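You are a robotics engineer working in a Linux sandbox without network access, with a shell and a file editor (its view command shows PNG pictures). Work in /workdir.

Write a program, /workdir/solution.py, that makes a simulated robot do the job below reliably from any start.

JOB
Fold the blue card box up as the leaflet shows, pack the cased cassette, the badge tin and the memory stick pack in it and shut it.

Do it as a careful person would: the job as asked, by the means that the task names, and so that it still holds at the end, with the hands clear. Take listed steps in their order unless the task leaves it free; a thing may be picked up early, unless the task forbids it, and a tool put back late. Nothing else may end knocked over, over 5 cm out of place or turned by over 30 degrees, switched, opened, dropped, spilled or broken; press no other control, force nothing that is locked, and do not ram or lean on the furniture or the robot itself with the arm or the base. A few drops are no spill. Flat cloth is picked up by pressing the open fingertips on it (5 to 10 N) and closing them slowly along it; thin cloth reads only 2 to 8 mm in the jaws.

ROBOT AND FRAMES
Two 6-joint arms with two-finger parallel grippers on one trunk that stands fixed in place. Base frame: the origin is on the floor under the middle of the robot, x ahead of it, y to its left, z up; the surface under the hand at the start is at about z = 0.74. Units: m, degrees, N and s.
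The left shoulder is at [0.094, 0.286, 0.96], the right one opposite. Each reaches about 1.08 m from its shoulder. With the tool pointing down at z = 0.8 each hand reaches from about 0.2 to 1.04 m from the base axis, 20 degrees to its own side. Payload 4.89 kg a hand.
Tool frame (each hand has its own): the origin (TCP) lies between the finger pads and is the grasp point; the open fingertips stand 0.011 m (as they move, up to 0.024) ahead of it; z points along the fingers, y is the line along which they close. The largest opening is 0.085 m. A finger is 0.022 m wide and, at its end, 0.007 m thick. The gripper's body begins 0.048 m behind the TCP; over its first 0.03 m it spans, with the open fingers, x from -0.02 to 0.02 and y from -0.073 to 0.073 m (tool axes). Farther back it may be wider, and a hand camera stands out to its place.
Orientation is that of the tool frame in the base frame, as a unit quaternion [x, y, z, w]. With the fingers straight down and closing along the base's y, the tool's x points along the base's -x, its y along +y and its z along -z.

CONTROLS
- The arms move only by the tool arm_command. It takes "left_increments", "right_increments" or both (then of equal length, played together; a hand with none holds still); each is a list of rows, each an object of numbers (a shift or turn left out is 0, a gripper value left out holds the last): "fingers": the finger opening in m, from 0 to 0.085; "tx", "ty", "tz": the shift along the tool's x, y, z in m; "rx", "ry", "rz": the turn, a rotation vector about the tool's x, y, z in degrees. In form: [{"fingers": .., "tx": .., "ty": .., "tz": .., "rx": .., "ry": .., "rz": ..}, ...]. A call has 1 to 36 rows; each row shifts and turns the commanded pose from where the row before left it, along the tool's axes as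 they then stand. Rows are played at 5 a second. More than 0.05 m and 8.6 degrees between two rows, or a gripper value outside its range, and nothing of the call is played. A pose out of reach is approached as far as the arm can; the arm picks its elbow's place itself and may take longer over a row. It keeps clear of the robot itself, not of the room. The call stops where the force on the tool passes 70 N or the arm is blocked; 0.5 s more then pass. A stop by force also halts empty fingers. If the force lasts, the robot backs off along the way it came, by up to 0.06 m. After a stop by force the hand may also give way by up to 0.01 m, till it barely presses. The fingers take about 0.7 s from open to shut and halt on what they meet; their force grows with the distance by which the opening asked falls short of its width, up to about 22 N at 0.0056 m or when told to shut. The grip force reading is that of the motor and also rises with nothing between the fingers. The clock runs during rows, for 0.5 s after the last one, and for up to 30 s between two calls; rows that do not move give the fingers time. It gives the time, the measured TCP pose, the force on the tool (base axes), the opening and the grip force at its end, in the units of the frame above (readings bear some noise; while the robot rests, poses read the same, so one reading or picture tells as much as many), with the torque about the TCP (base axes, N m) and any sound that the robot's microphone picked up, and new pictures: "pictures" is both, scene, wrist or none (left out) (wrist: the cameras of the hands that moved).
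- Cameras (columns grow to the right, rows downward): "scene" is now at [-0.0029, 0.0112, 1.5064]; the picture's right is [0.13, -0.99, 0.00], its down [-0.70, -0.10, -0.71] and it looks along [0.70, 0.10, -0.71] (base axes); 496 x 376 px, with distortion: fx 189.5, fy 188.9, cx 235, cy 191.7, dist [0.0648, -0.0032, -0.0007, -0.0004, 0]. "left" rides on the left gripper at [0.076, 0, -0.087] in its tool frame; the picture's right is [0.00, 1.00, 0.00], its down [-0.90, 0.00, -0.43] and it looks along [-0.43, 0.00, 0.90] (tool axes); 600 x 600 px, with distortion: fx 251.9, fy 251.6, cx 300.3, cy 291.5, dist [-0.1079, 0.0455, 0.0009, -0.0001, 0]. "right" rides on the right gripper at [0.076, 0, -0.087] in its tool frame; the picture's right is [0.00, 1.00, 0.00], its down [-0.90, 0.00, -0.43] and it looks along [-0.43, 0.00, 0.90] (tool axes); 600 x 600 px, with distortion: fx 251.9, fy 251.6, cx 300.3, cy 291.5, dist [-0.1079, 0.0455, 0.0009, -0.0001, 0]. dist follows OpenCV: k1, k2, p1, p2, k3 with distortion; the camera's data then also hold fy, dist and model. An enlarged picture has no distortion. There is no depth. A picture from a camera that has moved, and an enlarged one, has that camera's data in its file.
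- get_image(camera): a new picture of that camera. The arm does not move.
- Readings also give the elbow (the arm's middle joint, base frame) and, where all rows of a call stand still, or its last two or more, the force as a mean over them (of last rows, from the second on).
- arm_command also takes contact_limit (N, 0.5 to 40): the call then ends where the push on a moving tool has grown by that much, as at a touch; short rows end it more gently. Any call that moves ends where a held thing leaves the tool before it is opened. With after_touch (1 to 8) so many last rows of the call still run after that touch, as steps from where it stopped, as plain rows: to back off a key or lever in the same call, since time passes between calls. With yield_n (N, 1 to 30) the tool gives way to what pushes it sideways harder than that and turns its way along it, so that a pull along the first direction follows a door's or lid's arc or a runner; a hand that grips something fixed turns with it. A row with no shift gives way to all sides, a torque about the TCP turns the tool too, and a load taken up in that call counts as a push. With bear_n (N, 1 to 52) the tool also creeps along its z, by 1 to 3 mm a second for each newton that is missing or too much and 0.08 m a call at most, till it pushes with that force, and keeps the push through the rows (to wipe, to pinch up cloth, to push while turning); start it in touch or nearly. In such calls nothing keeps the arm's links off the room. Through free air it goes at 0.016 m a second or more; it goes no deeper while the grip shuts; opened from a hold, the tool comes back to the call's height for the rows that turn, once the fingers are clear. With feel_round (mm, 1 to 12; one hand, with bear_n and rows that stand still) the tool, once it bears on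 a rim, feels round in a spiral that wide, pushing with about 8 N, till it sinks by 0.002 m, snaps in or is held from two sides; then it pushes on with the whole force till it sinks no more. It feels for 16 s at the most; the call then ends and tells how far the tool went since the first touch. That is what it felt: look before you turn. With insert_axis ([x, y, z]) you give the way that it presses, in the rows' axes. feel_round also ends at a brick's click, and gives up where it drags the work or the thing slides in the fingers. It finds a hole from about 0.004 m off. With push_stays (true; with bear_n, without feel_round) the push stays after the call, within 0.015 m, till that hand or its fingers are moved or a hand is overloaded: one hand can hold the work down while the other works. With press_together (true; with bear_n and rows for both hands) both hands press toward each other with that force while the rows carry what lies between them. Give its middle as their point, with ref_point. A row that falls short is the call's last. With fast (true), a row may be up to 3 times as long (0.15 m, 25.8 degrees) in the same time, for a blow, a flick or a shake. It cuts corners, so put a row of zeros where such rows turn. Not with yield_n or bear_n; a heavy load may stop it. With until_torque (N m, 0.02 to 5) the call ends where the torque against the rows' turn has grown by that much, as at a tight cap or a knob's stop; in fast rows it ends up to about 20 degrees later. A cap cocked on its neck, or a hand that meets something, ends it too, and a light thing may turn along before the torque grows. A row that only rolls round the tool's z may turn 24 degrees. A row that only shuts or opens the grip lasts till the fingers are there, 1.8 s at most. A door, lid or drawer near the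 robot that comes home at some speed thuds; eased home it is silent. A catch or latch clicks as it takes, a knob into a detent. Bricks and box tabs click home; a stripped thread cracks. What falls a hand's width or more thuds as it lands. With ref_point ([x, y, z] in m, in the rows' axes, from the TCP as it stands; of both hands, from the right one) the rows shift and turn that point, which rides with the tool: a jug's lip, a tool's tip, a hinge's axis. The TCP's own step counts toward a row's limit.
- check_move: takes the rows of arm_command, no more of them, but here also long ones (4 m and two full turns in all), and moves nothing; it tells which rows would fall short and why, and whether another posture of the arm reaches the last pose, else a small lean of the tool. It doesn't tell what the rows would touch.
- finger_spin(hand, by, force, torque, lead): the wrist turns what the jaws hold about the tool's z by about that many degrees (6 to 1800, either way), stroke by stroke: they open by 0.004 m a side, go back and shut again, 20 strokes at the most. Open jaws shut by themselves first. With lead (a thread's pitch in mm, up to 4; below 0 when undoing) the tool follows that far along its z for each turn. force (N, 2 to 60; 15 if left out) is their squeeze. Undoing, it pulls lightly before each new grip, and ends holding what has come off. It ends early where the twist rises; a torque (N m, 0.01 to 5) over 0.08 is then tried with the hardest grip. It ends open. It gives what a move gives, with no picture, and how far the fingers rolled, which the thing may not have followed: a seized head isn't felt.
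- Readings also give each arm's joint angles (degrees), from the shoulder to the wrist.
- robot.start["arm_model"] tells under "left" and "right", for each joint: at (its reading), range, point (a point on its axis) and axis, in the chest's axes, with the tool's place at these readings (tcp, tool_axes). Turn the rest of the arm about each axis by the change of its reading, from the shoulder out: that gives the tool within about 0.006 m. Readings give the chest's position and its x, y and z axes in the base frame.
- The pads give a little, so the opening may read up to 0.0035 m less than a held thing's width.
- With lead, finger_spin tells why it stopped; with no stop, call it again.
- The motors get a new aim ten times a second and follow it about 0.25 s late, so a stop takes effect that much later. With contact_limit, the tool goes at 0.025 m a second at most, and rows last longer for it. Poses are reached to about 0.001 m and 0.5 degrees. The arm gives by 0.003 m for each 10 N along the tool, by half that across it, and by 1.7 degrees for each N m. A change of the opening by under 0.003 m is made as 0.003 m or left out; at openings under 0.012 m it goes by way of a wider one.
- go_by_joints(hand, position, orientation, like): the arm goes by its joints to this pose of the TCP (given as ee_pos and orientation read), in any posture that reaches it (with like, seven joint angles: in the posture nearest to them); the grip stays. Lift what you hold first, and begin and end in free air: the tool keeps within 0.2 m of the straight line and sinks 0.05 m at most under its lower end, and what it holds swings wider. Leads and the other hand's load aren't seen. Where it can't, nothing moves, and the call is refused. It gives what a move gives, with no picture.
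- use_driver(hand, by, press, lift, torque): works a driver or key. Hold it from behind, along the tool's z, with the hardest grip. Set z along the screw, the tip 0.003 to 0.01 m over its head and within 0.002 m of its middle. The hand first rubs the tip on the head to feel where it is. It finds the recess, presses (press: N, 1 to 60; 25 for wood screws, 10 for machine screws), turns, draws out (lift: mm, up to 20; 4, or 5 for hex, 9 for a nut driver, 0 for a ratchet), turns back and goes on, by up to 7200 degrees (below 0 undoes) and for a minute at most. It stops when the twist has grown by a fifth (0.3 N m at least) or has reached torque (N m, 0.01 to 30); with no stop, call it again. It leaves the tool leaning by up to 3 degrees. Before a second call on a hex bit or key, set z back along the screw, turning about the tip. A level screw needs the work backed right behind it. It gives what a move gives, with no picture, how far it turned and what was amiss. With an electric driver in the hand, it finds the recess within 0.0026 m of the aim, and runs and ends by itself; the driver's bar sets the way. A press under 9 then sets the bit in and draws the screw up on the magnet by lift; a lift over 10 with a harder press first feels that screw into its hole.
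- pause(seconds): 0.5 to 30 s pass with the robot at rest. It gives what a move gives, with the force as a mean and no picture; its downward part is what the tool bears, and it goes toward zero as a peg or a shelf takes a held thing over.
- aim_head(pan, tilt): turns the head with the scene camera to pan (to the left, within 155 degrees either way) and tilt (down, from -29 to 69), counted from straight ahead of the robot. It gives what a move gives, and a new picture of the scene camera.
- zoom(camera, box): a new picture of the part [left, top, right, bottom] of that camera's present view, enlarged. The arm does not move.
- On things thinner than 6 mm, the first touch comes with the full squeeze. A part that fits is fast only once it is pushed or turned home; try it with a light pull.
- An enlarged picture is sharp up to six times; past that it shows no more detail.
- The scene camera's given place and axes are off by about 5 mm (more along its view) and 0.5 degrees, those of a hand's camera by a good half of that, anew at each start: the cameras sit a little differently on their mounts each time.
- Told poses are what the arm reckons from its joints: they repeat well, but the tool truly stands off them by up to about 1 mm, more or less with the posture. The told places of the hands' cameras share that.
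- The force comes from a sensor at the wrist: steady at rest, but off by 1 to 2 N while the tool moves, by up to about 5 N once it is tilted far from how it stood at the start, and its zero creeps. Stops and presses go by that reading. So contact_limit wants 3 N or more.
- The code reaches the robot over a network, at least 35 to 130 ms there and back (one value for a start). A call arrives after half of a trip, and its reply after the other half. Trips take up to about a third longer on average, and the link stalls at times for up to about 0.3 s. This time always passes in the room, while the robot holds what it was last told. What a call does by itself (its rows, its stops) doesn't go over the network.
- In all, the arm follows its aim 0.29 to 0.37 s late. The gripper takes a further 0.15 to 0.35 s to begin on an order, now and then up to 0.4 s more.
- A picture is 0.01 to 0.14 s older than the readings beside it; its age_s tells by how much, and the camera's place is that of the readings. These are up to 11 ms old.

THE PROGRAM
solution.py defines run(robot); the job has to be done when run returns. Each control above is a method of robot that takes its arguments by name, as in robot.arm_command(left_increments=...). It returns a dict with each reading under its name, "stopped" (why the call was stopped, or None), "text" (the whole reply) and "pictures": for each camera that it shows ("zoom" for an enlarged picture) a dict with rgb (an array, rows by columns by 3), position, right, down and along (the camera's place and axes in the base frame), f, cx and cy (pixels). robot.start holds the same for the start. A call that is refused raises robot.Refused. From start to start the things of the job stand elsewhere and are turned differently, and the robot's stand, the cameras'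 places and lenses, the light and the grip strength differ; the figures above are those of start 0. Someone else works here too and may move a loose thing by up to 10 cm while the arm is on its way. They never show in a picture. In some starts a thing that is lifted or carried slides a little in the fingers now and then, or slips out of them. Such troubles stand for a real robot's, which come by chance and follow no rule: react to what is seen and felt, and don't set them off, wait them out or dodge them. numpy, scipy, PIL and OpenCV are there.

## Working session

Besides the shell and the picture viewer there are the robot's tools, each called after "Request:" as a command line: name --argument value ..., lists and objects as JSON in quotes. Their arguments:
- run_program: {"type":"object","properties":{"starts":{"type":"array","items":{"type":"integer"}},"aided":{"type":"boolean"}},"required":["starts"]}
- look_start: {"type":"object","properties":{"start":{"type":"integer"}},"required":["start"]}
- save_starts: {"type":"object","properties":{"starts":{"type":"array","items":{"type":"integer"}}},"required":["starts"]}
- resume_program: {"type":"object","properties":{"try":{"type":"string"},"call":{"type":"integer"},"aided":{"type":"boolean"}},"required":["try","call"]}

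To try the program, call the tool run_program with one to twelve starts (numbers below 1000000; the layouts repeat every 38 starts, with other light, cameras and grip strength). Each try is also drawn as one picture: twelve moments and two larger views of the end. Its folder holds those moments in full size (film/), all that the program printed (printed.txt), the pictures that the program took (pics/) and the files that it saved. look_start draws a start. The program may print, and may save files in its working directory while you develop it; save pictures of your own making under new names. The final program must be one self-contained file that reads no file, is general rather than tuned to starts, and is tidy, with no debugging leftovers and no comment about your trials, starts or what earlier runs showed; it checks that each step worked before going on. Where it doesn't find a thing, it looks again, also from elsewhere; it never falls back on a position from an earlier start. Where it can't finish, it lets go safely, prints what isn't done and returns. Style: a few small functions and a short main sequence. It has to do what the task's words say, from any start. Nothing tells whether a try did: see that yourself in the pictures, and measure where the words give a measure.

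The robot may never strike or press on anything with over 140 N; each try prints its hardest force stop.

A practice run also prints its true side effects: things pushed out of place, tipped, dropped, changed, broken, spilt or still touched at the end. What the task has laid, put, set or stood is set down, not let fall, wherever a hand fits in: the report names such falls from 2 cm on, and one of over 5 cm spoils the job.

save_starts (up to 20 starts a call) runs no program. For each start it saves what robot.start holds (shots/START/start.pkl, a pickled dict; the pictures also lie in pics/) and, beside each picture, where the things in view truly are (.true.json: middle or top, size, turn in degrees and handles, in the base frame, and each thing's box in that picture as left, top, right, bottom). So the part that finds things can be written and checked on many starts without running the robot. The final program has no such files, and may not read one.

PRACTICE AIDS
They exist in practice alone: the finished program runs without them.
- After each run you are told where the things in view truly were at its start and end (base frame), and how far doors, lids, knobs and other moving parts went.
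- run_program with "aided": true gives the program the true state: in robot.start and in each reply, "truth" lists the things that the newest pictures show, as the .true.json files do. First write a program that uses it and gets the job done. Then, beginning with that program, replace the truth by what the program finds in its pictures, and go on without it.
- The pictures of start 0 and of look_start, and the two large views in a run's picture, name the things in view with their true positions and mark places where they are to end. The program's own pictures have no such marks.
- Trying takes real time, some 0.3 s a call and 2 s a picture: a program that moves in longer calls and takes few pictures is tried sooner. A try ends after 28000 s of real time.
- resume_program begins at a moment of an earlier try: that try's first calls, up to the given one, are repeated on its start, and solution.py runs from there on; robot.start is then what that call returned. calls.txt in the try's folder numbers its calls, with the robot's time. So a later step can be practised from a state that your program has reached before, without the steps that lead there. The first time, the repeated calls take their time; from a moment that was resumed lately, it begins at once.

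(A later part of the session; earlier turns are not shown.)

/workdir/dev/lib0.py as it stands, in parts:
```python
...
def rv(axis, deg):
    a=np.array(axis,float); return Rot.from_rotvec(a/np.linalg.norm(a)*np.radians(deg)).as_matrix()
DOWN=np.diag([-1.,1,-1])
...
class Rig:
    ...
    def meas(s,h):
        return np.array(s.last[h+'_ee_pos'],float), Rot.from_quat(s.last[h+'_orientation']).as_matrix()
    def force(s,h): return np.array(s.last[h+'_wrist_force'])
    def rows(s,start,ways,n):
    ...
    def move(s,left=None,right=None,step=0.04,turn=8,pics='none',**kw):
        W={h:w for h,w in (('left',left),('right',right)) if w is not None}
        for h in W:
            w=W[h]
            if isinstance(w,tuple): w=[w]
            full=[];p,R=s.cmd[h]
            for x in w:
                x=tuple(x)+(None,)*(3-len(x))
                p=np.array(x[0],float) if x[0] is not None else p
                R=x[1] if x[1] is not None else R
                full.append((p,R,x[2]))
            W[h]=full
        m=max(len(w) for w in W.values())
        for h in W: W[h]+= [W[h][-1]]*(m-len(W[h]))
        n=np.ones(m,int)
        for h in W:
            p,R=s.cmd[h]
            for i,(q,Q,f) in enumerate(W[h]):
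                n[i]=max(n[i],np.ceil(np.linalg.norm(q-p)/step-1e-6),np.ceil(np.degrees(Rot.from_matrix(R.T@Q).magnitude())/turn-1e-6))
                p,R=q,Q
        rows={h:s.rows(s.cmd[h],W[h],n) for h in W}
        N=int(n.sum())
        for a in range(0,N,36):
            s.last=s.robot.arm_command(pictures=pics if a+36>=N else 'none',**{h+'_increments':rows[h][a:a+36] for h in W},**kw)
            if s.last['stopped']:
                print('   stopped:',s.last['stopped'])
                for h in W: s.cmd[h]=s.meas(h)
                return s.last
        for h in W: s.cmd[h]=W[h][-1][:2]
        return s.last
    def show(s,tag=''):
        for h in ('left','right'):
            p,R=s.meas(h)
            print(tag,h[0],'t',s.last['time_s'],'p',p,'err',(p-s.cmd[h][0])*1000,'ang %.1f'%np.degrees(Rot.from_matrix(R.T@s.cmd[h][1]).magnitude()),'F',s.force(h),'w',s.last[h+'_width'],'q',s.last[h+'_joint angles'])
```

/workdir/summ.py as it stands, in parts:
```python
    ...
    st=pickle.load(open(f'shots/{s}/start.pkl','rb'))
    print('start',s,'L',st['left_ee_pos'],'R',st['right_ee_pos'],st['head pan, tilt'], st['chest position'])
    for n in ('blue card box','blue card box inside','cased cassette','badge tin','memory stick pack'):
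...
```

View /workdir/pics/m1.png

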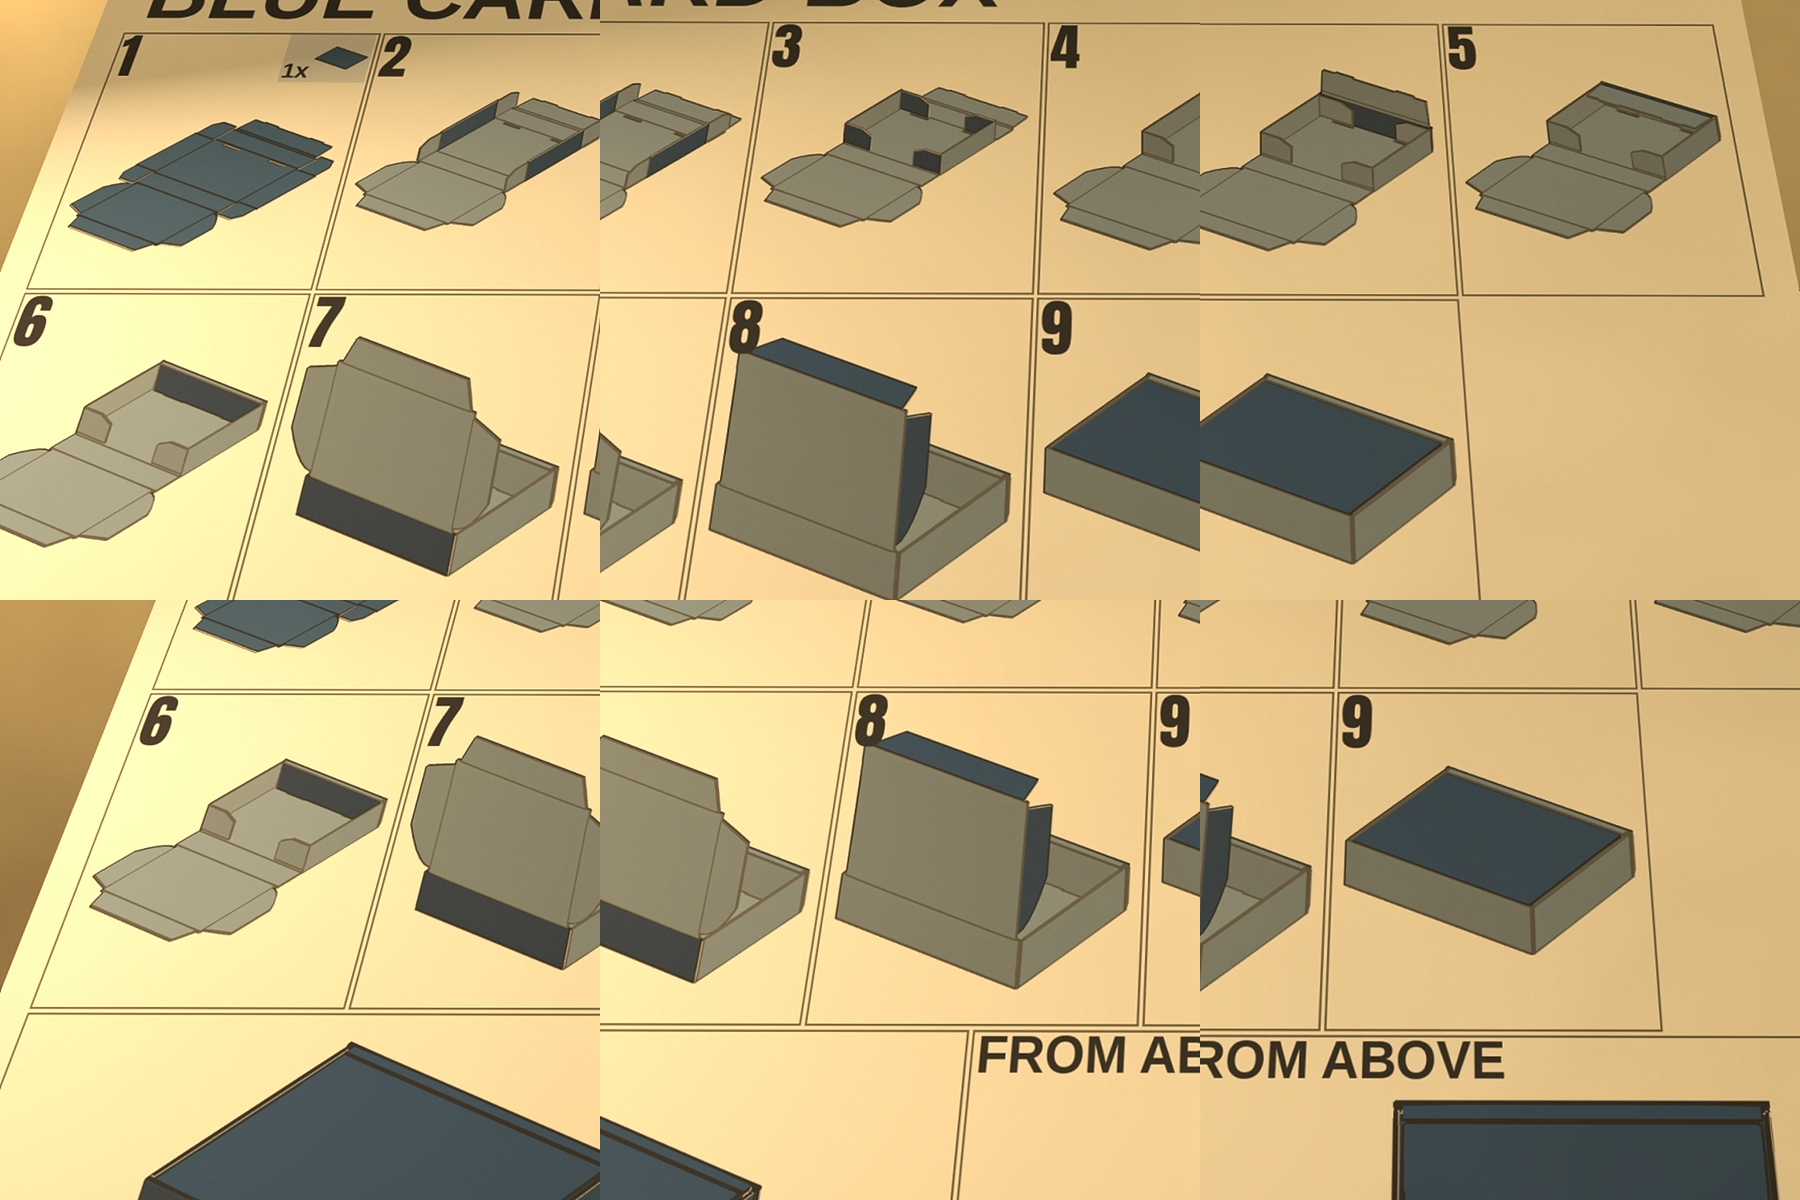

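```bash
cd /workdir/dev; cat > vis0.py <<'EOF'
import numpy as np, cv2, json
from PIL import Image
def load(path):
    c=json.load(open(path+'.json')); c['rgb']=np.array(Image.open(path+'.png').convert('RGB')); return c
def project(c,P):
    d=P-np.array(c['position'])
    z=d@np.array(c['along']); x=d@np.array(c['right'])/z; y=d@np.array(c['down'])/z
    if c.get('dist') is not None:
        k1,k2,p1,p2,k3=c['dist']; r=x*x+y*y; g=1+r*(k1+r*(k2+r*k3))
        x,y=x*g+2*p1*x*y+p2*(r+2*x*x), y*g+p1*(r+2*y*y)+2*p2*x*y
    return np.stack([c['f']*x+c['cx'],c.get('fy',c['f'])*y+c['cy']],-1)
def rect(c,o,yaw,z,ur,vr,res):
    u=np.array([np.cos(np.radians(yaw)),np.sin(np.radians(yaw)),0]); v=np.array([-u[1],u[0],0])
    U,V=np.meshgrid(np.arange(ur[0],ur[1],res),np.arange(vr[1],vr[0],-res))
    P=np.array([o[0],o[1],z])+U[...,None]*u+V[...,None]*v
    m=project(c,P).astype(np.float32)
    return cv2.remap(c['rgb'],m[...,0],m[...,1],cv2.INTER_LINEAR)
def grid(im,ur,vr,res,st=0.01):
    im=im.copy(); o=im.copy()
    for k in range(int(np.ceil(ur[0]/st)),int(ur[1]/st)+1):
        x=int(round((k*st-ur[0])/res)); cv2.line(o,(x,0),(x,im.shape[0]),(255,255,0) if k%5 else (255,0,0),1)
        if k%2==0: cv2.putText(im,str(k*10),(x-12,12),0,0.4,(255,255,255),1);cv2.putText(o,str(k*10),(x-12,12),0,0.4,(255,255,255),1)
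    for k in range(int(np.ceil(vr[0]/st)),int(vr[1]/st)+1):
        y=int(round((vr[1]-k*st)/res)); cv2.line(o,(0,y),(im.shape[1],y),(255,255,0) if k%5 else (255,0,0),1)
        if k%2==0: cv2.putText(im,str(k*10),(0,y+4),0,0.4,(255,255,255),1);cv2.putText(o,str(k*10),(0,y+4),0,0.4,(255,255,255),1)
    return cv2.addWeighted(im,0.8,o,0.2,0)
EOF
python3 -c "
from vis0 import *
ur=(-0.15,0.15);vr=(-0.2,0.04)
a=grid(rect(load('../runs/004_start0/pics/012_zoom'),(0.756,-0.055),-121.1,0.743,ur,vr,0.00025),ur,vr,0.00025)
Image.fromarray(a).save('../pics/m1.png')
vr=(0.03,0.32)
a=grid(rect(load('../runs/004_start0/pics/016_zoom'),(0.756,-0.055),-121.1,0.743,ur,vr,0.00025),ur,vr,0.00025)
Image.fromarray(a).save('../pics/m2.png')
"; grep -o '"name": "blue card box [a-z ]*"' ../runs/004_start0/printed.txt | sort | uniq; cat ../runs/004_start0/printed.txt | cut -c1-200 | head
```

```text
"name": "blue card box back wall"
"name": "blue card box inside"
"name": "blue card box left back ear"
"name": "blue card box left lid wing"
"name": "blue card box left side"
"name": "blue card box lid flap"
"name": "blue card box lid"
"name": "blue card box right back ear"
"name": "blue card box right lid wing"
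"name": "blue card box right side"
 l t 4.0 p [0.5497 0.4501 1.0501] err [-0.3  0.1  0.1] ang 0.2 F [ 0.2  0.1 -0.4] w 0.0851 q [-19.4, -1.3, 0.0, 105.0, 103.8, 89.9, -19.4]
 r t 4.0 p [ 0.8595 -0.0895  0.9711] err [-0.5  0.5  1.1] ang 0.3 F [-0.6 -1.7  2.7] w 0.0851 q [18.1, 48.1, 0.0, 83.4, 195.2, 106.4, 8.1]
 l t 7.0 p [0.5498 0.45   1.05  ] err [-0.2  0.   0. ] ang 0.2 F [ 0.2  0.  -0.3] w 0.0851 q [-19.4, -1.2, 0.0, 105.0, 103.8, 89.9, -19.4]
 r t 7.0 p [0.7405 0.0007 0.951 ] err [0.5 0.7 1. ] ang 0.1 F [ 0.3 -0.1  0. ] w 0.0851 q [22.1, 45.3, 0.0, 54.3, 99.6, 90.1, 22.1]
 l t 8.5 p [0.5498 0.45   1.0501] err [-0.2  0.   0.1] ang 0.2 F [ 0.1  0.2 -0.2] w 0.0851 q [-19.4, -1.2, 0.0, 105.0, 103.8, 89.9, -19.4]
 r t 8.5 p [ 0.8402 -0.0902  0.9505] err [ 0.2 -0.2  0.5] ang 0.2 F [0.  0.1 0.4] w 0.0851 q [13.8, 54.3, 0.0, 37.9, 92.1, 89.9, 13.7]
 l t 10.1 p [0.55   0.4498 1.0501] err [ 0.  -0.2  0.1] ang 0.2 F [-0.1 -0.1 -0.2] w 0.0851 q [-19.4, -1.2, 0.0, 105.0, 103.8, 89.9, -19.4]
 r t 10.1 p [ 0.9191 -0.1506  0.9299] err [-0.9 -0.6 -0.1] ang 0.3 F [ 0.3  0.2 -0.2] w 0.0851 q [8.9, 73.2, 0.0, 3.8, 77.4, 90.0, 8.9]
[{"name": "blue card box", "centre": [0.756, -0.055, 0.741], "size": [0.193, 0.153, 0.003], "yaw": -121.0, "tilt": 0, "foot_top_z": [0.74, 0.743]}, {"name": "blue card box inside", "top": [0.757, -0.0
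```

View /workdir/pics/m1.png

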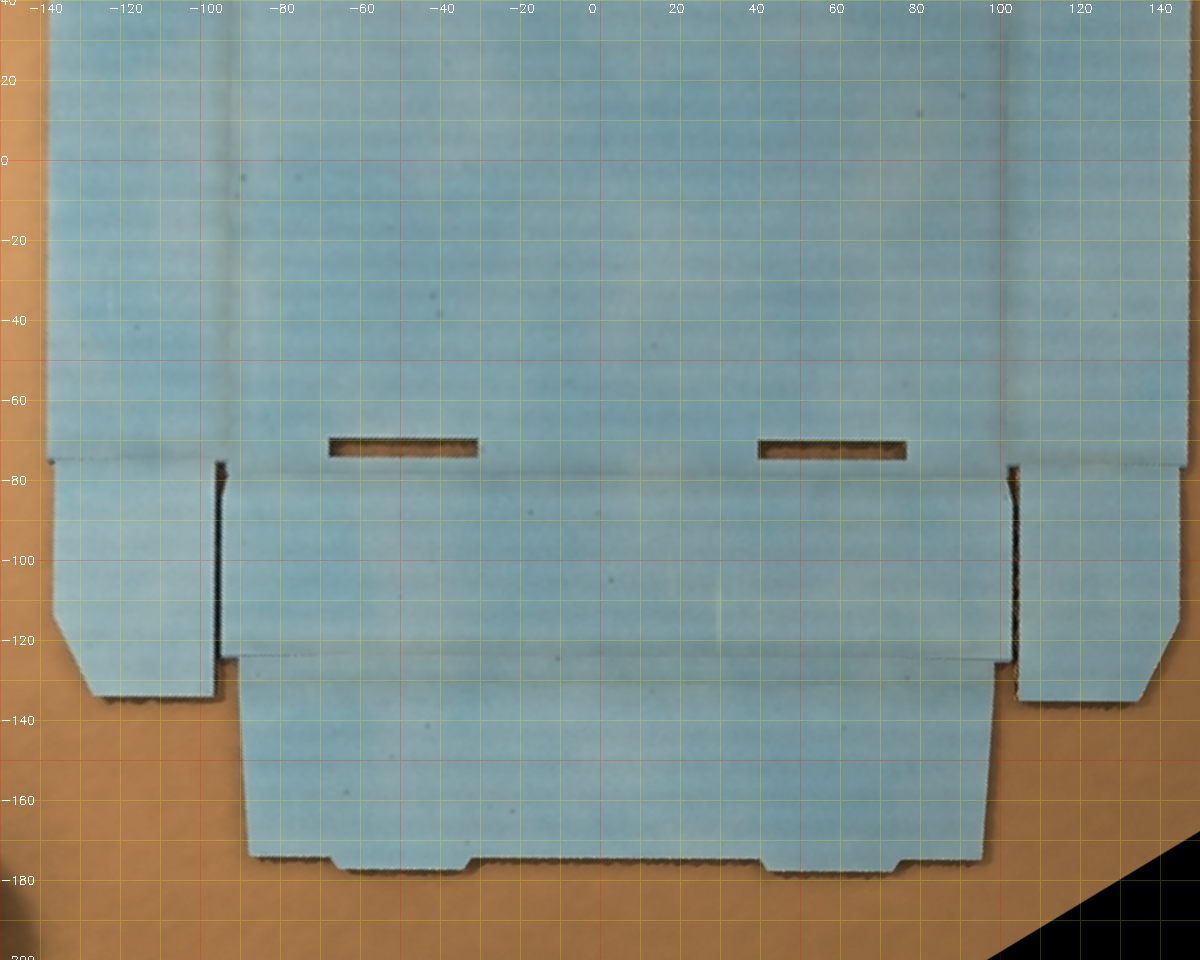

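View /workdir/pics/m2.png

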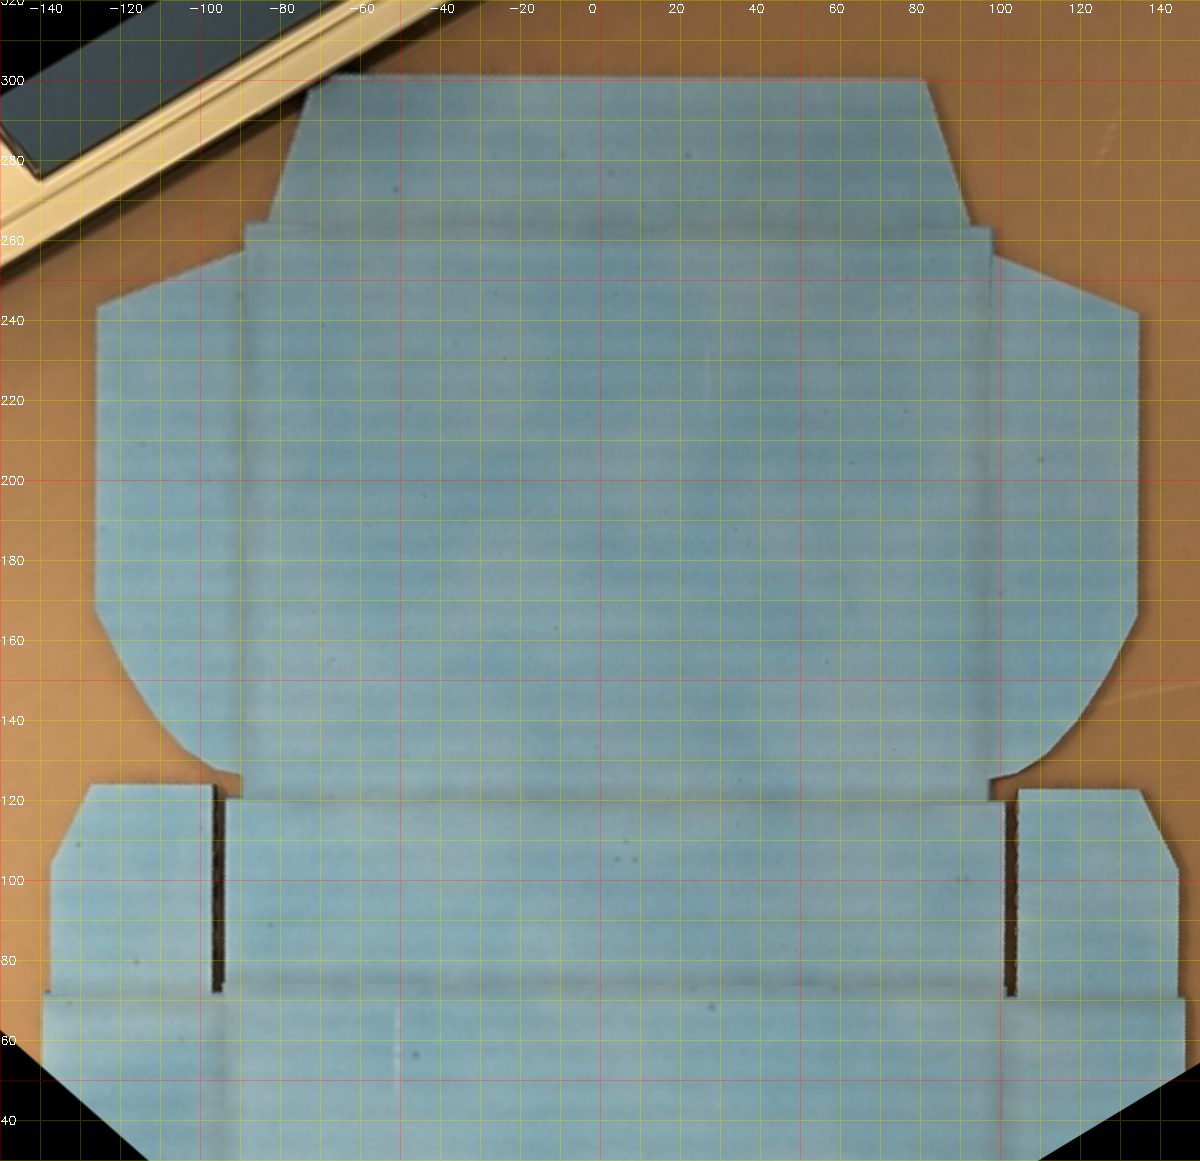

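```bash
cd /workdir/dev; cat >> lib0.py <<'EOF'
TIP=0.024
def proj(c,P):
    d=np.array(P)-np.array(c['position'])
    z=d@np.array(c['along']); x=d@np.array(c['right'])/z; y=d@np.array(c['down'])/z
    if c.get('dist') is not None:
        k1,k2,p1,p2,k3=c['dist']; r=x*x+y*y; g=1+r*(k1+r*(k2+r*k3))
        x,y=x*g+2*p1*x*y+p2*(r+2*x*x), y*g+p1*(r+2*y*y)+2*p2*x*y
    return np.stack([c['f']*x+c['cx'],c.get('fy',c['f'])*y+c['cy']],-1)
SHORT=lambda n:''.join(w[0] for w in n[14:].split()) if len(n[14:].split())>1 else n[14:]
class Dev(Rig):
    def __init__(s,robot):
        Rig.__init__(s,robot); s.scene=robot.get_image(camera='scene')['pictures']['scene']; s.o=None
        s.true(robot.start)
    def true(s,r,tag=''):
        T={t['name']:t for t in r.get('truth',[])}; s.T=T
        b=T.get('blue card box')
        if b and s.o is None: s.frame(b['centre'],b['yaw'])
        print(tag,'|',(b['centre'],b['yaw'],b['tilt']) if b else None,' '.join('%s=%d'%(SHORT(n),t['now']) for n,t in sorted(T.items()) if n.startswith('blue card box') and 'now' in t))
        return T
    def frame(s,c,yaw):
        s.o=np.array([c[0],c[1],0.74]); s.B=rv(Z,yaw)
    def snap(s,tag='',w=45,at=(0,0,20)):
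        u,v=proj(s.scene,s.P(*at))
        r=s.robot.zoom(camera='scene',box=[int(u-w),int(v-w*.76),int(u+w),int(v+w*.76)])
        return s.true(r,tag)
    def P(s,u,v,h): return s.o+s.B@np.array([u,v,h])/1000
    def tool(s,spin=0,lean=0,toward=0):
        """spin: turn about vertical (0: camera on the -v side); lean: hand's back leans toward azimuth 'toward' (0=+u)"""
        ax=rv(Z,toward)@Y
        return s.B@rv(ax,lean)@rv(Z,spin+90)@DOWN
    def tip(s,u,v,h,R,f=None,d=TIP): return (s.P(u,v,h)-R[:,2]*d,R,f)
    def where(s,h,d=TIP):
        p,R=s.meas(h); return s.B.T@(p+R[:,2]*d-s.o)*1000
    def st(s,tag=''):
        print(tag,'t',s.last['time_s'],*['%s tip %s F %s w %.1f'%(h[0],np.round(s.where(h),1),np.round(s.B.T@s.force(h),1),s.last[h+'_width']*1000) for h in ('left','right')],*[l for l in s.last['text'].split('\n') if 'sound' in l or 'hear' in l])
EOF
cat > e2.py <<'EOF'
def run(robot):
    g=Dev(robot)
    g.snap('start')
    RL=g.tool(0,20,180); RR=g.tool(0,0,0)
    g.move(left=g.tip(-20,0,60,RL,0),right=g.tip(158,0,60,RR,0)); g.show()
    g.move(left=g.tip(-20,0,12,RL,0),right=g.tip(158,0,8,RR,0)); g.st()
    r=g.move(right=g.tip(158,0,-8,RR),step=0.002,contact_limit=3); g.st('touch'); print(r['text'])
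    z0=g.where('right')[2]
    r=g.move(left=g.tip(-20,0,-8,RL),step=0.002,contact_limit=5); g.st('touch')
    w=g.where('left')
    g.move(left=g.tip(w[0],w[1],w[2]-3,RL),right=g.tip(158,0,z0+1,RR)); g.st('press')
    g.move(right=g.tip(158,0,z0+1,RR)); g.st('rest')
    g.move(right=g.tip(140,0,z0+1,RR),step=0.002,contact_limit=4); g.st('edge')
    u0=g.where('right')[0]
    g.snap('edge')
    L=46
    for a in (5,10,20,30,45,60):
        g.move(right=g.tip(u0-1.5-L*(1-np.cos(np.radians(a))),0,z0+1+L*np.sin(np.radians(min(a,40))),RR),step=0.004); g.st(a)
        g.snap(a)
EOF
cat lib0.py e2.py > ../solution.py
```

```text
(no output)
```

Request:
run_program --starts '[17]' --aided true

```text
start 17: the program ran to its end; ended at 19 s after 22 calls; force stops 0; side effects: set box is still touched; picture: runs/005_start17/film.png
truly, at the start (base frame, m): blue card box middle [0.678, -0.099, 0.741], turned -88.0 degrees; cased cassette middle [0.809, 0.136, 0.775], turned 17.0 degrees; blue card box inside top [0.68, -0.099, 0.743], turned -88.0 degrees; badge tin middle [0.535, 0.109, 0.749], turned 157.0 degrees; memory stick pack middle [0.674, 0.143, 0.748], turned -160.0 degrees; blue card box right front ear middle [0.579, -0.221, 0.741], turned to -0.0 degrees (shut 90.0, open 0.0); cover nut middle [0.704, 0.44, 0.855], turned -90.0 degrees; tape echo mix knob middle [0.65, 0.356, 0.778], turned to 135.0 degrees (shut 0.0, open 270.0); blue card box wall top middle [0.553, -0.103, 0.741], turned to -0.0 degrees (shut 90.0, open 0.0); blue card box front wall middle [0.579, -0.102, 0.741], turned to -0.0 degrees (shut 90.0, open 0.0); blue card box inner wall middle [0.527, -0.103, 0.741], turned to 0.0 degrees (shut 90.0, open 0.0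); head cover middle [0.704, 0.44, 0.827], turned -90.0 degrees; blue card box right side middle [0.681, -0.218, 0.741], turned to 0.0 degrees (shut 90.0, open 0.0); tape echo repeat knob middle [0.65, 0.398, 0.778], turned to 135.0 degrees (shut 0.0, open 270.0); tape echo time knob middle [0.65, 0.44, 0.778], turned to 135.0 degrees (shut 0.0, open 270.0); blue card box left front ear middle [0.573, 0.017, 0.741], turned to -0.0 degrees (shut 90.0, open 0.0)
truly, at the end (base frame, m): blue card box middle [0.678, -0.099, 0.741], turned -88.0 degrees; cased cassette middle [0.809, 0.136, 0.775], turned 17.0 degrees; blue card box inside top [0.68, -0.099, 0.743], turned -88.0 degrees; badge tin middle [0.535, 0.109, 0.749], turned 157.0 degrees; memory stick pack middle [0.674, 0.143, 0.748], turned -160.0 degrees; blue card box right side middle [0.681, -0.218, 0.741], turned to -0.0 degrees (shut 90.0, open 0.0); blue card box left side middle [0.675, 0.02, 0.741], turned to 0.0 degrees (shut 90.0, open 0.0); blue card box front wall middle [0.579, -0.102, 0.741], turned to 0.0 degrees (shut 90.0, open 0.0); blue card box back wall middle [0.777, -0.096, 0.741], turned to 0.0 degrees (shut 90.0, open 0.0); blue card box right back ear middle [0.78, -0.215, 0.742], turned to 0.0 degrees (shut 90.0, open 0.0); blue card box right front ear middle [0.579, -0.221, 0.742], turned to 0.0 degrees (shut 90.0, open 0.0); blue card box wall top middle [0.553, -0.103, 0.742], turned to -0.0 degrees (shut 90.0, open 0.0); blue card box left back ear middle [0.773, 0.022, 0.742], turned to 0.0 degrees (shut 90.0, open 0.0); blue card box left front ear middle [0.573, 0.017, 0.742], turned to 0.0 degrees (shut 90.0, open 0.0); blue card box inner wall middle [0.527, -0.103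, 0.742], turned to -0.0 degrees (shut 90.0, open 0.0); blue card box lid middle [0.871, -0.094, 0.741], turned to -0.0 degrees (shut 90.0, open 0.0)
truly, parts that move: blue card box right front ear turns from 90 (shut) to 0 (open) degrees: -0 at the start, -0 to -0 on the way, 0 at the end; tape echo mix knob turns from 0 (shut) to 270 (open) degrees: 135 at the start, 135 to 135 on the way, 135 at the end; blue card box wall top turns from 90 (shut) to 0 (open) degrees: -0 at the start, -0 to -0 on the way, -0 at the end; blue card box front wall turns from 90 (shut) to 0 (open) degrees: -0 at the start, -0 to -0 on the way, 0 at the end; blue card box inner wall turns from 90 (shut) to 0 (open) degrees: 0 at the start, 0 to 0 on the way, -0 at the end; blue card box right side turns from 90 (shut) to 0 (open) degrees: 0 at the start, 0 to 0 on the way, -0 at the end; tape echo repeat knob turns from 0 (shut) to 270 (open) degrees: 135 at the start, 135 to 135 on the way, 135 at the end; tape echo time knob turns from 0 (shut) to 270 (open) degrees: 135 at the start, 135 to 135 on the way, 135 at the end
 turn about the tool's z of: [170.0, -170.0]
chest position: [-0.0001, 0.0, 0.9599]
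chest axes: [[1.0, 0.0, 0.0], [0.0, 1.0, 0.0], [0.0, 0.0, 1.0]]
head pan, tilt: [1.4, 47.6]
stopped in row 6 (right hand): the force on the tool changed by as much as was asked; the commanded pose now lies on the row's line, as far along as the tool got
   stopped: stopped in row 7 (left hand): the force on the tool changed by as much as was asked; the commanded pose now lies on the row's line, as far along as the tool got
touch t 7.7 l tip [-20.   -0.2   3.9] F [-0.1  0.1  3. ] w 0.0 r tip [158.    0.3  -0.1] F [0.  0.5 1.2] w 0.0
press t 8.6 l tip [-20.   -0.2   3.5] F [-0.5 -1.4  7.5] w 0.0 r tip [158.2   0.3   1.1] F [-0.8  0.3  0.6] w 0.0
rest t 9.4 l tip [-20.   -0.2   3.5] F [-0.3 -1.7  7.8] w 0.0 r tip [158.2   0.3   1.2] F [-1.   0.2  0.6] w 0.0
   stopped: stopped in row 8 (right hand): the force on the tool changed by as much as was asked; the commanded pose now lies on the row's line, as far along as the tool got
edge t 11.7 l tip [-20.   -0.2   4. ] F [0.3 0.2 3.4] w 0.0 r tip [144.5   0.1   2.6] F [-2.6  0.5  3.2] w 0.0
edge | ([0.678, -0.099, 0.741], -88.0, 0) bw=0 fw=0 iw=0 lbe=0 lfe=0 ls=0 lid=0 rbe=0 rfe=0 rs=0 wt=0
5 t 12.6 l tip [-20.   -0.2   4. ] F [0.4 0.1 3. ] w 0.0 r tip [144.6   0.1   2.9] F [-0.4  0.4  0.5] w 0.0
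5 | ([0.678, -0.099, 0.741], -88.0, 0) bw=0 fw=0 iw=0 lbe=0 lfe=0 ls=0 lid=0 rbe=0 rfe=0 rs=0 wt=0
10 t 13.7 l tip [-20.   -0.2   4. ] F [-0.  -0.3  3.3] w 0.0 r tip [143.6   0.2   6.8] F [-1.2 -0.5  0.1] w 0.0
10 | ([0.678, -0.099, 0.741], -88.0, 0) bw=0 fw=0 iw=0 lbe=0 lfe=0 ls=0 lid=0 rbe=0 rfe=0 rs=0 wt=0
20 t 15.0 l tip [-20.   -0.2   4. ] F [ 0.5 -0.1  2.9] w 0.0 r tip [141.7  -0.1  14.6] F [-0.6  0.   1. ] w 0.0
20 | ([0.678, -0.099, 0.741], -88.0, 0) bw=0 fw=0 iw=0 lbe=0 lfe=0 ls=0 lid=0 rbe=0 rfe=0 rs=0 wt=0
30 t 16.3 l tip [-20.   -0.2   4. ] F [0.  0.2 3.1] w 0.0 r tip [138.5   0.1  22.4] F [-0.3  0.5 -0.2] w 0.0
30 | ([0.678, -0.099, 0.741], -88.0, 0) bw=0 fw=0 iw=0 lbe=0 lfe=0 ls=0 lid=0 rbe=0 rfe=0 rs=0 wt=0
45 t 17.6 l tip [-20.   -0.2   4. ] F [-0.2  0.1  3.4] w 0.0 r tip [131.1  -0.3  28.7] F [-0.7  0.5  0.1] w 0.0
45 | ([0.678, -0.099, 0.741], -88.0, 0) bw=0 fw=0 iw=0 lbe=0 lfe=0 ls=0 lid=0 rbe=0 rfe=0 rs=0 wt=0
60 t 18.9 l tip [-20.   -0.2   4. ] F [ 0.7 -0.1  2.9] w 0.0 r tip [121.5  -0.1  29. ] F [-1.1  0.5  0.5] w 0.0
60 | ([0.678, -0.099, 0.741], -88.0, 0) bw=0 fw=0 iw=0 lbe=0 lfe=0 ls=0 lid=0 rbe=0 rfe=0 rs=0 wt=0
```

```bash
cd /workdir; cat runs/005*/printed.txt
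```

```text
 | ([0.678, -0.099, 0.741], -88.0, 0) fw=0 iw=0 lfe=0 rfe=0 rs=0 wt=0
start | ([0.678, -0.099, 0.741], -88.0, 0) fw=0 iw=0 lfe=0 rfe=0 rs=0 wt=0
 l t 2.9 p [ 0.6763 -0.0712  0.8218] err [-0.7155 -0.3913 -0.7526] ang 0.2 F [0.3 0.6 1. ] w 0.0 q [23.2, 45.6, 0.0, 79.0, 133.3, 72.0, 26.4]
 r t 2.9 p [ 0.6839 -0.2575  0.8233] err [ 0.3859 -0.5962 -0.7   ] ang 0.1 F [ 0.   0.3 -0.1] w 0.0 q [2.6, 32.8, 0.0, 97.2, 130.0, 89.9, 0.6]
 t 4.0 l tip [-19.7   0.1  12.2] F [-0.5 -0.2  2. ] w 0.0 r tip [158.    0.4   7.4] F [-1.1  0.2  0.6] w 0.0
   stopped: stopped in row 6 (right hand): the force on the tool changed by as much as was asked; the commanded pose now lies on the row's line, as far along as the tool got
touch t 5.8 l tip [-19.8   0.1  12. ] F [-0.2  0.   1.9] w 0.0 r tip [158.    0.4  -0.2] F [-0.3  0.2  1.7] w 0.0
time_s: 5.8
left_ee_pos: [0.6771, -0.071, 0.7746]
left_orientation: [-0.016, 0.985, -0.173, 0.003]
left_wrist_force: [0.0, 0.2, 1.9]
left_torque: [0.06, -0.03, 0.0]
left_width: 0.0
left_gripper_force: 25.7
left_joint angles: [23.1, 49.6, 0.0, 79.8, 138.2, 72.0, 26.4]
left_elbow: [0.3549, 0.286, 1.2358]
right_ee_pos: [0.6839, -0.2569, 0.7638]
right_orientation: [-0.017, 1.0, 0.001, 0.0]
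right_wrist_force: [0.2, 0.3, 1.7]
right_torque: [-0.02, 0.05, 0.02]
right_width: 0.0
right_gripper_force: 24.6
right_joint angles: [2.6, 38.4, 0.0, 98.7, 137.1, 89.9, 0.6]
right_elbow: [0.323, -0.401, 1.2929]
right joints allow a turn about the tool's z of: [170.0, -170.0]
chest position: [-0.0001, 0.0, 0.9599]
chest axes: [[1.0, 0.0, 0.0], [0.0, 1.0, 0.0], [0.0, 0.0, 1.0]]
head pan, tilt: [1.4, 47.6]
stopped in row 6 (right hand): the force on the tool changed by as much as was asked; the commanded pose now lies on the row's line, as far along as the tool got
   stopped: stopped in row 7 (left hand): the force on the tool changed by as much as was asked; the commanded pose now lies on the row's line, as far along as the tool got
touch t 7.7 l tip [-20.   -0.2   3.9] F [-0.1  0.1  3. ] w 0.0 r tip [158.    0.3  -0.1] F [0.  0.5 1.2] w 0.0
press t 8.6 l tip [-20.   -0.2   3.5] F [-0.5 -1.4  7.5] w 0.0 r tip [158.2   0.3   1.1] F [-0.8  0.3  0.6] w 0.0
rest t 9.4 l tip [-20.   -0.2   3.5] F [-0.3 -1.7  7.8] w 0.0 r tip [158.2   0.3   1.2] F [-1.   0.2  0.6] w 0.0
   stopped: stopped in row 8 (right hand): the force on the tool changed by as much as was asked; the commanded pose now lies on the row's line, as far along as the tool got
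edge t 11.7 l tip [-20.   -0.2   4. ] F [0.3 0.2 3.4] w 0.0 r tip [144.5   0.1   2.6] F [-2.6  0.5  3.2] w 0.0
edge | ([0.678, -0.099, 0.741], -88.0, 0) bw=0 fw=0 iw=0 lbe=0 lfe=0 ls=0 lid=0 rbe=0 rfe=0 rs=0 wt=0
5 t 12.6 l tip [-20.   -0.2   4. ] F [0.4 0.1 3. ] w 0.0 r tip [144.6   0.1   2.9] F [-0.4  0.4  0.5] w 0.0
5 | ([0.678, -0.099, 0.741], -88.0, 0) bw=0 fw=0 iw=0 lbe=0 lfe=0 ls=0 lid=0 rbe=0 rfe=0 rs=0 wt=0
10 t 13.7 l tip [-20.   -0.2   4. ] F [-0.  -0.3  3.3] w 0.0 r tip [143.6   0.2   6.8] F [-1.2 -0.5  0.1] w 0.0
10 | ([0.678, -0.099, 0.741], -88.0, 0) bw=0 fw=0 iw=0 lbe=0 lfe=0 ls=0 lid=0 rbe=0 rfe=0 rs=0 wt=0
20 t 15.0 l tip [-20.   -0.2   4. ] F [ 0.5 -0.1  2.9] w 0.0 r tip [141.7  -0.1  14.6] F [-0.6  0.   1. ] w 0.0
20 | ([0.678, -0.099, 0.741], -88.0, 0) bw=0 fw=0 iw=0 lbe=0 lfe=0 ls=0 lid=0 rbe=0 rfe=0 rs=0 wt=0
30 t 16.3 l tip [-20.   -0.2   4. ] F [0.  0.2 3.1] w 0.0 r tip [138.5   0.1  22.4] F [-0.3  0.5 -0.2] w 0.0
30 | ([0.678, -0.099, 0.741], -88.0, 0) bw=0 fw=0 iw=0 lbe=0 lfe=0 ls=0 lid=0 rbe=0 rfe=0 rs=0 wt=0
45 t 17.6 l tip [-20.   -0.2   4. ] F [-0.2  0.1  3.4] w 0.0 r tip [131.1  -0.3  28.7] F [-0.7  0.5  0.1] w 0.0
45 | ([0.678, -0.099, 0.741], -88.0, 0) bw=0 fw=0 iw=0 lbe=0 lfe=0 ls=0 lid=0 rbe=0 rfe=0 rs=0 wt=0
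60 t 18.9 l tip [-20.   -0.2   4. ] F [ 0.7 -0.1  2.9] w 0.0 r tip [121.5  -0.1  29. ] F [-1.1  0.5  0.5] w 0.0
60 | ([0.678, -0.099, 0.741], -88.0, 0) bw=0 fw=0 iw=0 lbe=0 lfe=0 ls=0 lid=0 rbe=0 rfe=0 rs=0 wt=0
```

```bash
cd /workdir/dev; python3 - <<'EOF'
s=open('lib0.py').read()
s=s.replace("""                print('   stopped:',s.last['stopped'])
                for h in W: s.cmd[h]=s.meas(h)
""","""                txt=s.last['stopped']; print('   stopped:',txt[:90])
                for h in W:
                    m=s.meas(h)
                    if "row's line" in txt:
                        k=a+int(txt.split('row ')[1].split()[0].strip(':'))-1
                        p,R=s.cmd[h]
                        for row in rows[h][:k]:
                            p=p+R@[row['tx'],row['ty'],row['tz']]; R=R@Rot.from_rotvec([row['rx'],row['ry'],row['rz']],degrees=True).as_matrix()
                        d=R@[rows[h][k][x] for x in ('tx','ty','tz')]
                        if d@d>1e-12: p=p+d*((m[0]-p)@d)/(d@d)
                        m=(p,R)
                    s.cmd[h]=m
""")
open('lib0.py','w').write(s)
EOF
cat > e3.py <<'EOF'
def run(robot):
    g=Dev(robot)
    RL=g.tool(90,64.5,180); RR=g.tool(0,0,0)
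    # left camera looks level at the right fingers
    for RRs,f in ((g.tool(90),0),(g.tool(90),0.085),(g.tool(0),0)):
        g.move(right=g.tip(60,0,130,RRs,f))
        r=g.move(left=g.tip(-100,0,170,RL,0.085),pics='wrist'); g.show()
        c=r['pictures']['left']; u,v=proj(c,g.P(60,0,160))
        robot.zoom(camera='left',box=[int(u-80),int(v-80),int(u+80),int(v+80)])
EOF
cat lib0.py e3.py > ../solution.py
```

```text
(no output)
```

Request:
run_program --starts '[17]' --aided true

```text
start 17: the program ran to its end; ended at 13 s after 10 calls; force stops 0; side effects: none; picture: runs/006_start17/film.png
truly, at the start (base frame, m): blue card box middle [0.678, -0.099, 0.741], turned -88.0 degrees; cased cassette middle [0.809, 0.136, 0.775], turned 17.0 degrees; blue card box inside top [0.68, -0.099, 0.743], turned -88.0 degrees; badge tin middle [0.535, 0.109, 0.749], turned 157.0 degrees; memory stick pack middle [0.674, 0.143, 0.748], turned -160.0 degrees; blue card box right front ear middle [0.579, -0.221, 0.741], turned to -0.0 degrees (shut 90.0, open 0.0); cover nut middle [0.704, 0.44, 0.855], turned -90.0 degrees; tape echo mix knob middle [0.65, 0.356, 0.778], turned to 135.0 degrees (shut 0.0, open 270.0); blue card box wall top middle [0.553, -0.103, 0.741], turned to -0.0 degrees (shut 90.0, open 0.0); blue card box front wall middle [0.579, -0.102, 0.741], turned to -0.0 degrees (shut 90.0, open 0.0); blue card box inner wall middle [0.527, -0.103, 0.741], turned to 0.0 degrees (shut 90.0, open 0.0); head cover middle [0.704, 0.44, 0.827], turned -90.0 degrees; blue card box right side middle [0.681, -0.218, 0.741], turned to 0.0 degrees (shut 90.0, open 0.0); tape echo repeat knob middle [0.65, 0.398, 0.778], turned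 to 135.0 degrees (shut 0.0, open 270.0); tape echo time knob middle [0.65, 0.44, 0.778], turned to 135.0 degrees (shut 0.0, open 270.0); blue card box left front ear middle [0.573, 0.017, 0.741], turned to -0.0 degrees (shut 90.0, open 0.0)
truly, at the end (base frame, m): blue card box middle [0.678, -0.099, 0.741], turned -88.0 degrees; cased cassette middle [0.809, 0.136, 0.775], turned 17.0 degrees; blue card box inside top [0.68, -0.099, 0.743], turned -88.0 degrees; badge tin middle [0.535, 0.109, 0.749], turned 157.0 degrees; memory stick pack middle [0.674, 0.143, 0.748], turned -160.0 degrees; blue card box right side middle [0.681, -0.218, 0.741], turned to 0.0 degrees (shut 90.0, open 0.0); blue card box left side middle [0.675, 0.02, 0.741], turned to 0.0 degrees (shut 90.0, open 0.0); blue card box right back ear middle [0.78, -0.215, 0.741], turned to 0.0 degrees (shut 90.0, open 0.0); blue card box back wall middle [0.777, -0.096, 0.741], turned to -0.0 degrees (shut 90.0, open 0.0); blue card box front wall middle [0.579, -0.102, 0.741], turned to -0.0 degrees (shut 90.0, open 0.0); blue card box right front ear middle [0.579, -0.221, 0.741], turned to -0.0 degrees (shut 90.0, open 0.0); blue card box left back ear middle [0.773, 0.022, 0.741], turned to 0.0 degrees (shut 90.0, open 0.0); blue card box left front ear middle [0.573, 0.017, 0.741], turned to -0.0 degrees (shut 90.0, open 0.0); blue card box wall top middle [0.553, -0.103, 0.741], turned to -0.0 degrees (shut 90.0, open 0.0); blue card box inner wall middle [0.527, -0.103, 0.741], turned to 0.0 degrees (shut 90.0, open 0.0); blue card box right lid wing middle [0.877, -0.203, 0.741], turned to 0.0 degrees (shut 90.0, open 0.0)
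truly, parts that move: blue card box right front ear turns from 90 (shut) to 0 (open) degrees: -0 at the start, -0 to -0 on the way, -0 at the end; tape echo mix knob turns from 0 (shut) to 270 (open) degrees: 135 at the start, 135 to 135 on the way, 135 at the end; blue card box wall top turns from 90 (shut) to 0 (open) degrees: -0 at the start, -0 to -0 on the way, -0 at the end; blue card box front wall turns from 90 (shut) to 0 (open) degrees: -0 at the start, -0 to -0 on the way, -0 at the end; blue card box inner wall turns from 90 (shut) to 0 (open) degrees: 0 at the start, 0 to 0 on the way, 0 at the end; blue card box right side turns from 90 (shut) to 0 (open) degrees: 0 at the start, 0 to 0 on the way, 0 at the end; tape echo repeat knob turns from 0 (shut) to 270 (open) degrees: 135 at the start, 135 to 135 on the way, 135 at the end; tape echo time knob turns from 0 (shut) to 270 (open) degrees: 135 at the start, 135 to 135 on the way, 135 at the end
 | ([0.678, -0.099, 0.741], -88.0, 0) fw=0 iw=0 lfe=0 rfe=0 rs=0 wt=0
 l t 6.7 p [0.6741 0.0223 0.9203] err [ 0.3459 -0.2879 -0.0323] ang 0.2 F [1.4 2.6 3.9] w 0.0852 q [4.2, 37.8, 0.0, 100.7, 151.2, 26.3, 104.2]
 r t 6.7 p [ 0.6806 -0.1596  0.8943] err [ 0.506  -0.6366  0.3   ] ang 0.2 F [ 0.  -0.2  1. ] w 0.0 q [11.3, 30.7, 0.0, 88.1, 118.6, 90.0, -80.7]
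 l t 9.2 p [0.6741 0.0225 0.9203] err [ 0.3459 -0.0879 -0.0323] ang 0.2 F [1.5 2.6 3.4] w 0.0852 q [4.2, 37.8, 0.0, 100.7, 151.3, 26.3, 104.2]
 r t 9.2 p [ 0.6805 -0.1595  0.8944] err [ 0.406  -0.5366  0.4   ] ang 0.2 F [ 0.  -0.2  1.3] w 0.0852 q [11.3, 30.7, 0.0, 88.1, 118.6, 90.0, -80.7]
 l t 13.2 p [0.6741 0.0225 0.9203] err [ 0.3459 -0.0879 -0.0323] ang 0.2 F [1.2 2.3 3.5] w 0.0852 q [4.2, 37.8, 0.0, 100.7, 151.3, 26.3, 104.2]
 r t 13.2 p [ 0.6804 -0.1593  0.8943] err [ 0.306  -0.3366  0.3   ] ang 0.2 F [0.3 0.8 0.2] w 0.0 q [11.2, 30.6, 0.0, 88.3, 118.9, 89.9, 9.1]
```

```bash
cd /workdir; cat > dev/mont.py <<'EOF'
import sys,glob
from PIL import Image, ImageDraw
# mont.py run kind cols width [indices]
run=sorted(glob.glob('/workdir/runs/*'))[-1] if sys.argv[1]=='last' else glob.glob('/workdir/runs/%03d_*'%int(sys.argv[1]))[0]
fs=sorted(f for k in sys.argv[2].split(',') for f in glob.glob(run+'/pics/*_%s.png'%k))
cols=int(sys.argv[3]); w=int(sys.argv[4])
if len(sys.argv)>5:
    sel=sys.argv[5]
    fs=eval('fs[%s]'%sel) if ':' in sel else [fs[int(i)] for i in sel.split(',')]
ims=[Image.open(f).convert('RGB') for f in fs]
ims=[i.resize((w,int(i.height*w/i.width)),Image.LANCZOS) for i in ims]
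h=max(i.height for i in ims)
W=Image.new('RGB',(w*cols,h*((len(ims)+cols-1)//cols)))
for k,(i,f) in enumerate(zip(ims,fs)):
    ImageDraw.Draw(i).text((3,3),f.split('/')[-1][:-4],fill=(255,255,0))
    W.paste(i,((k%cols)*w,(k//cols)*h))
W.save('/workdir/pics/m.png'); print(run,len(fs),W.size)
EOF
python3 dev/mont.py last zoom,left 3 450 1:
```

```text
/workdir/runs/006_start17 6 (1350, 900)
```

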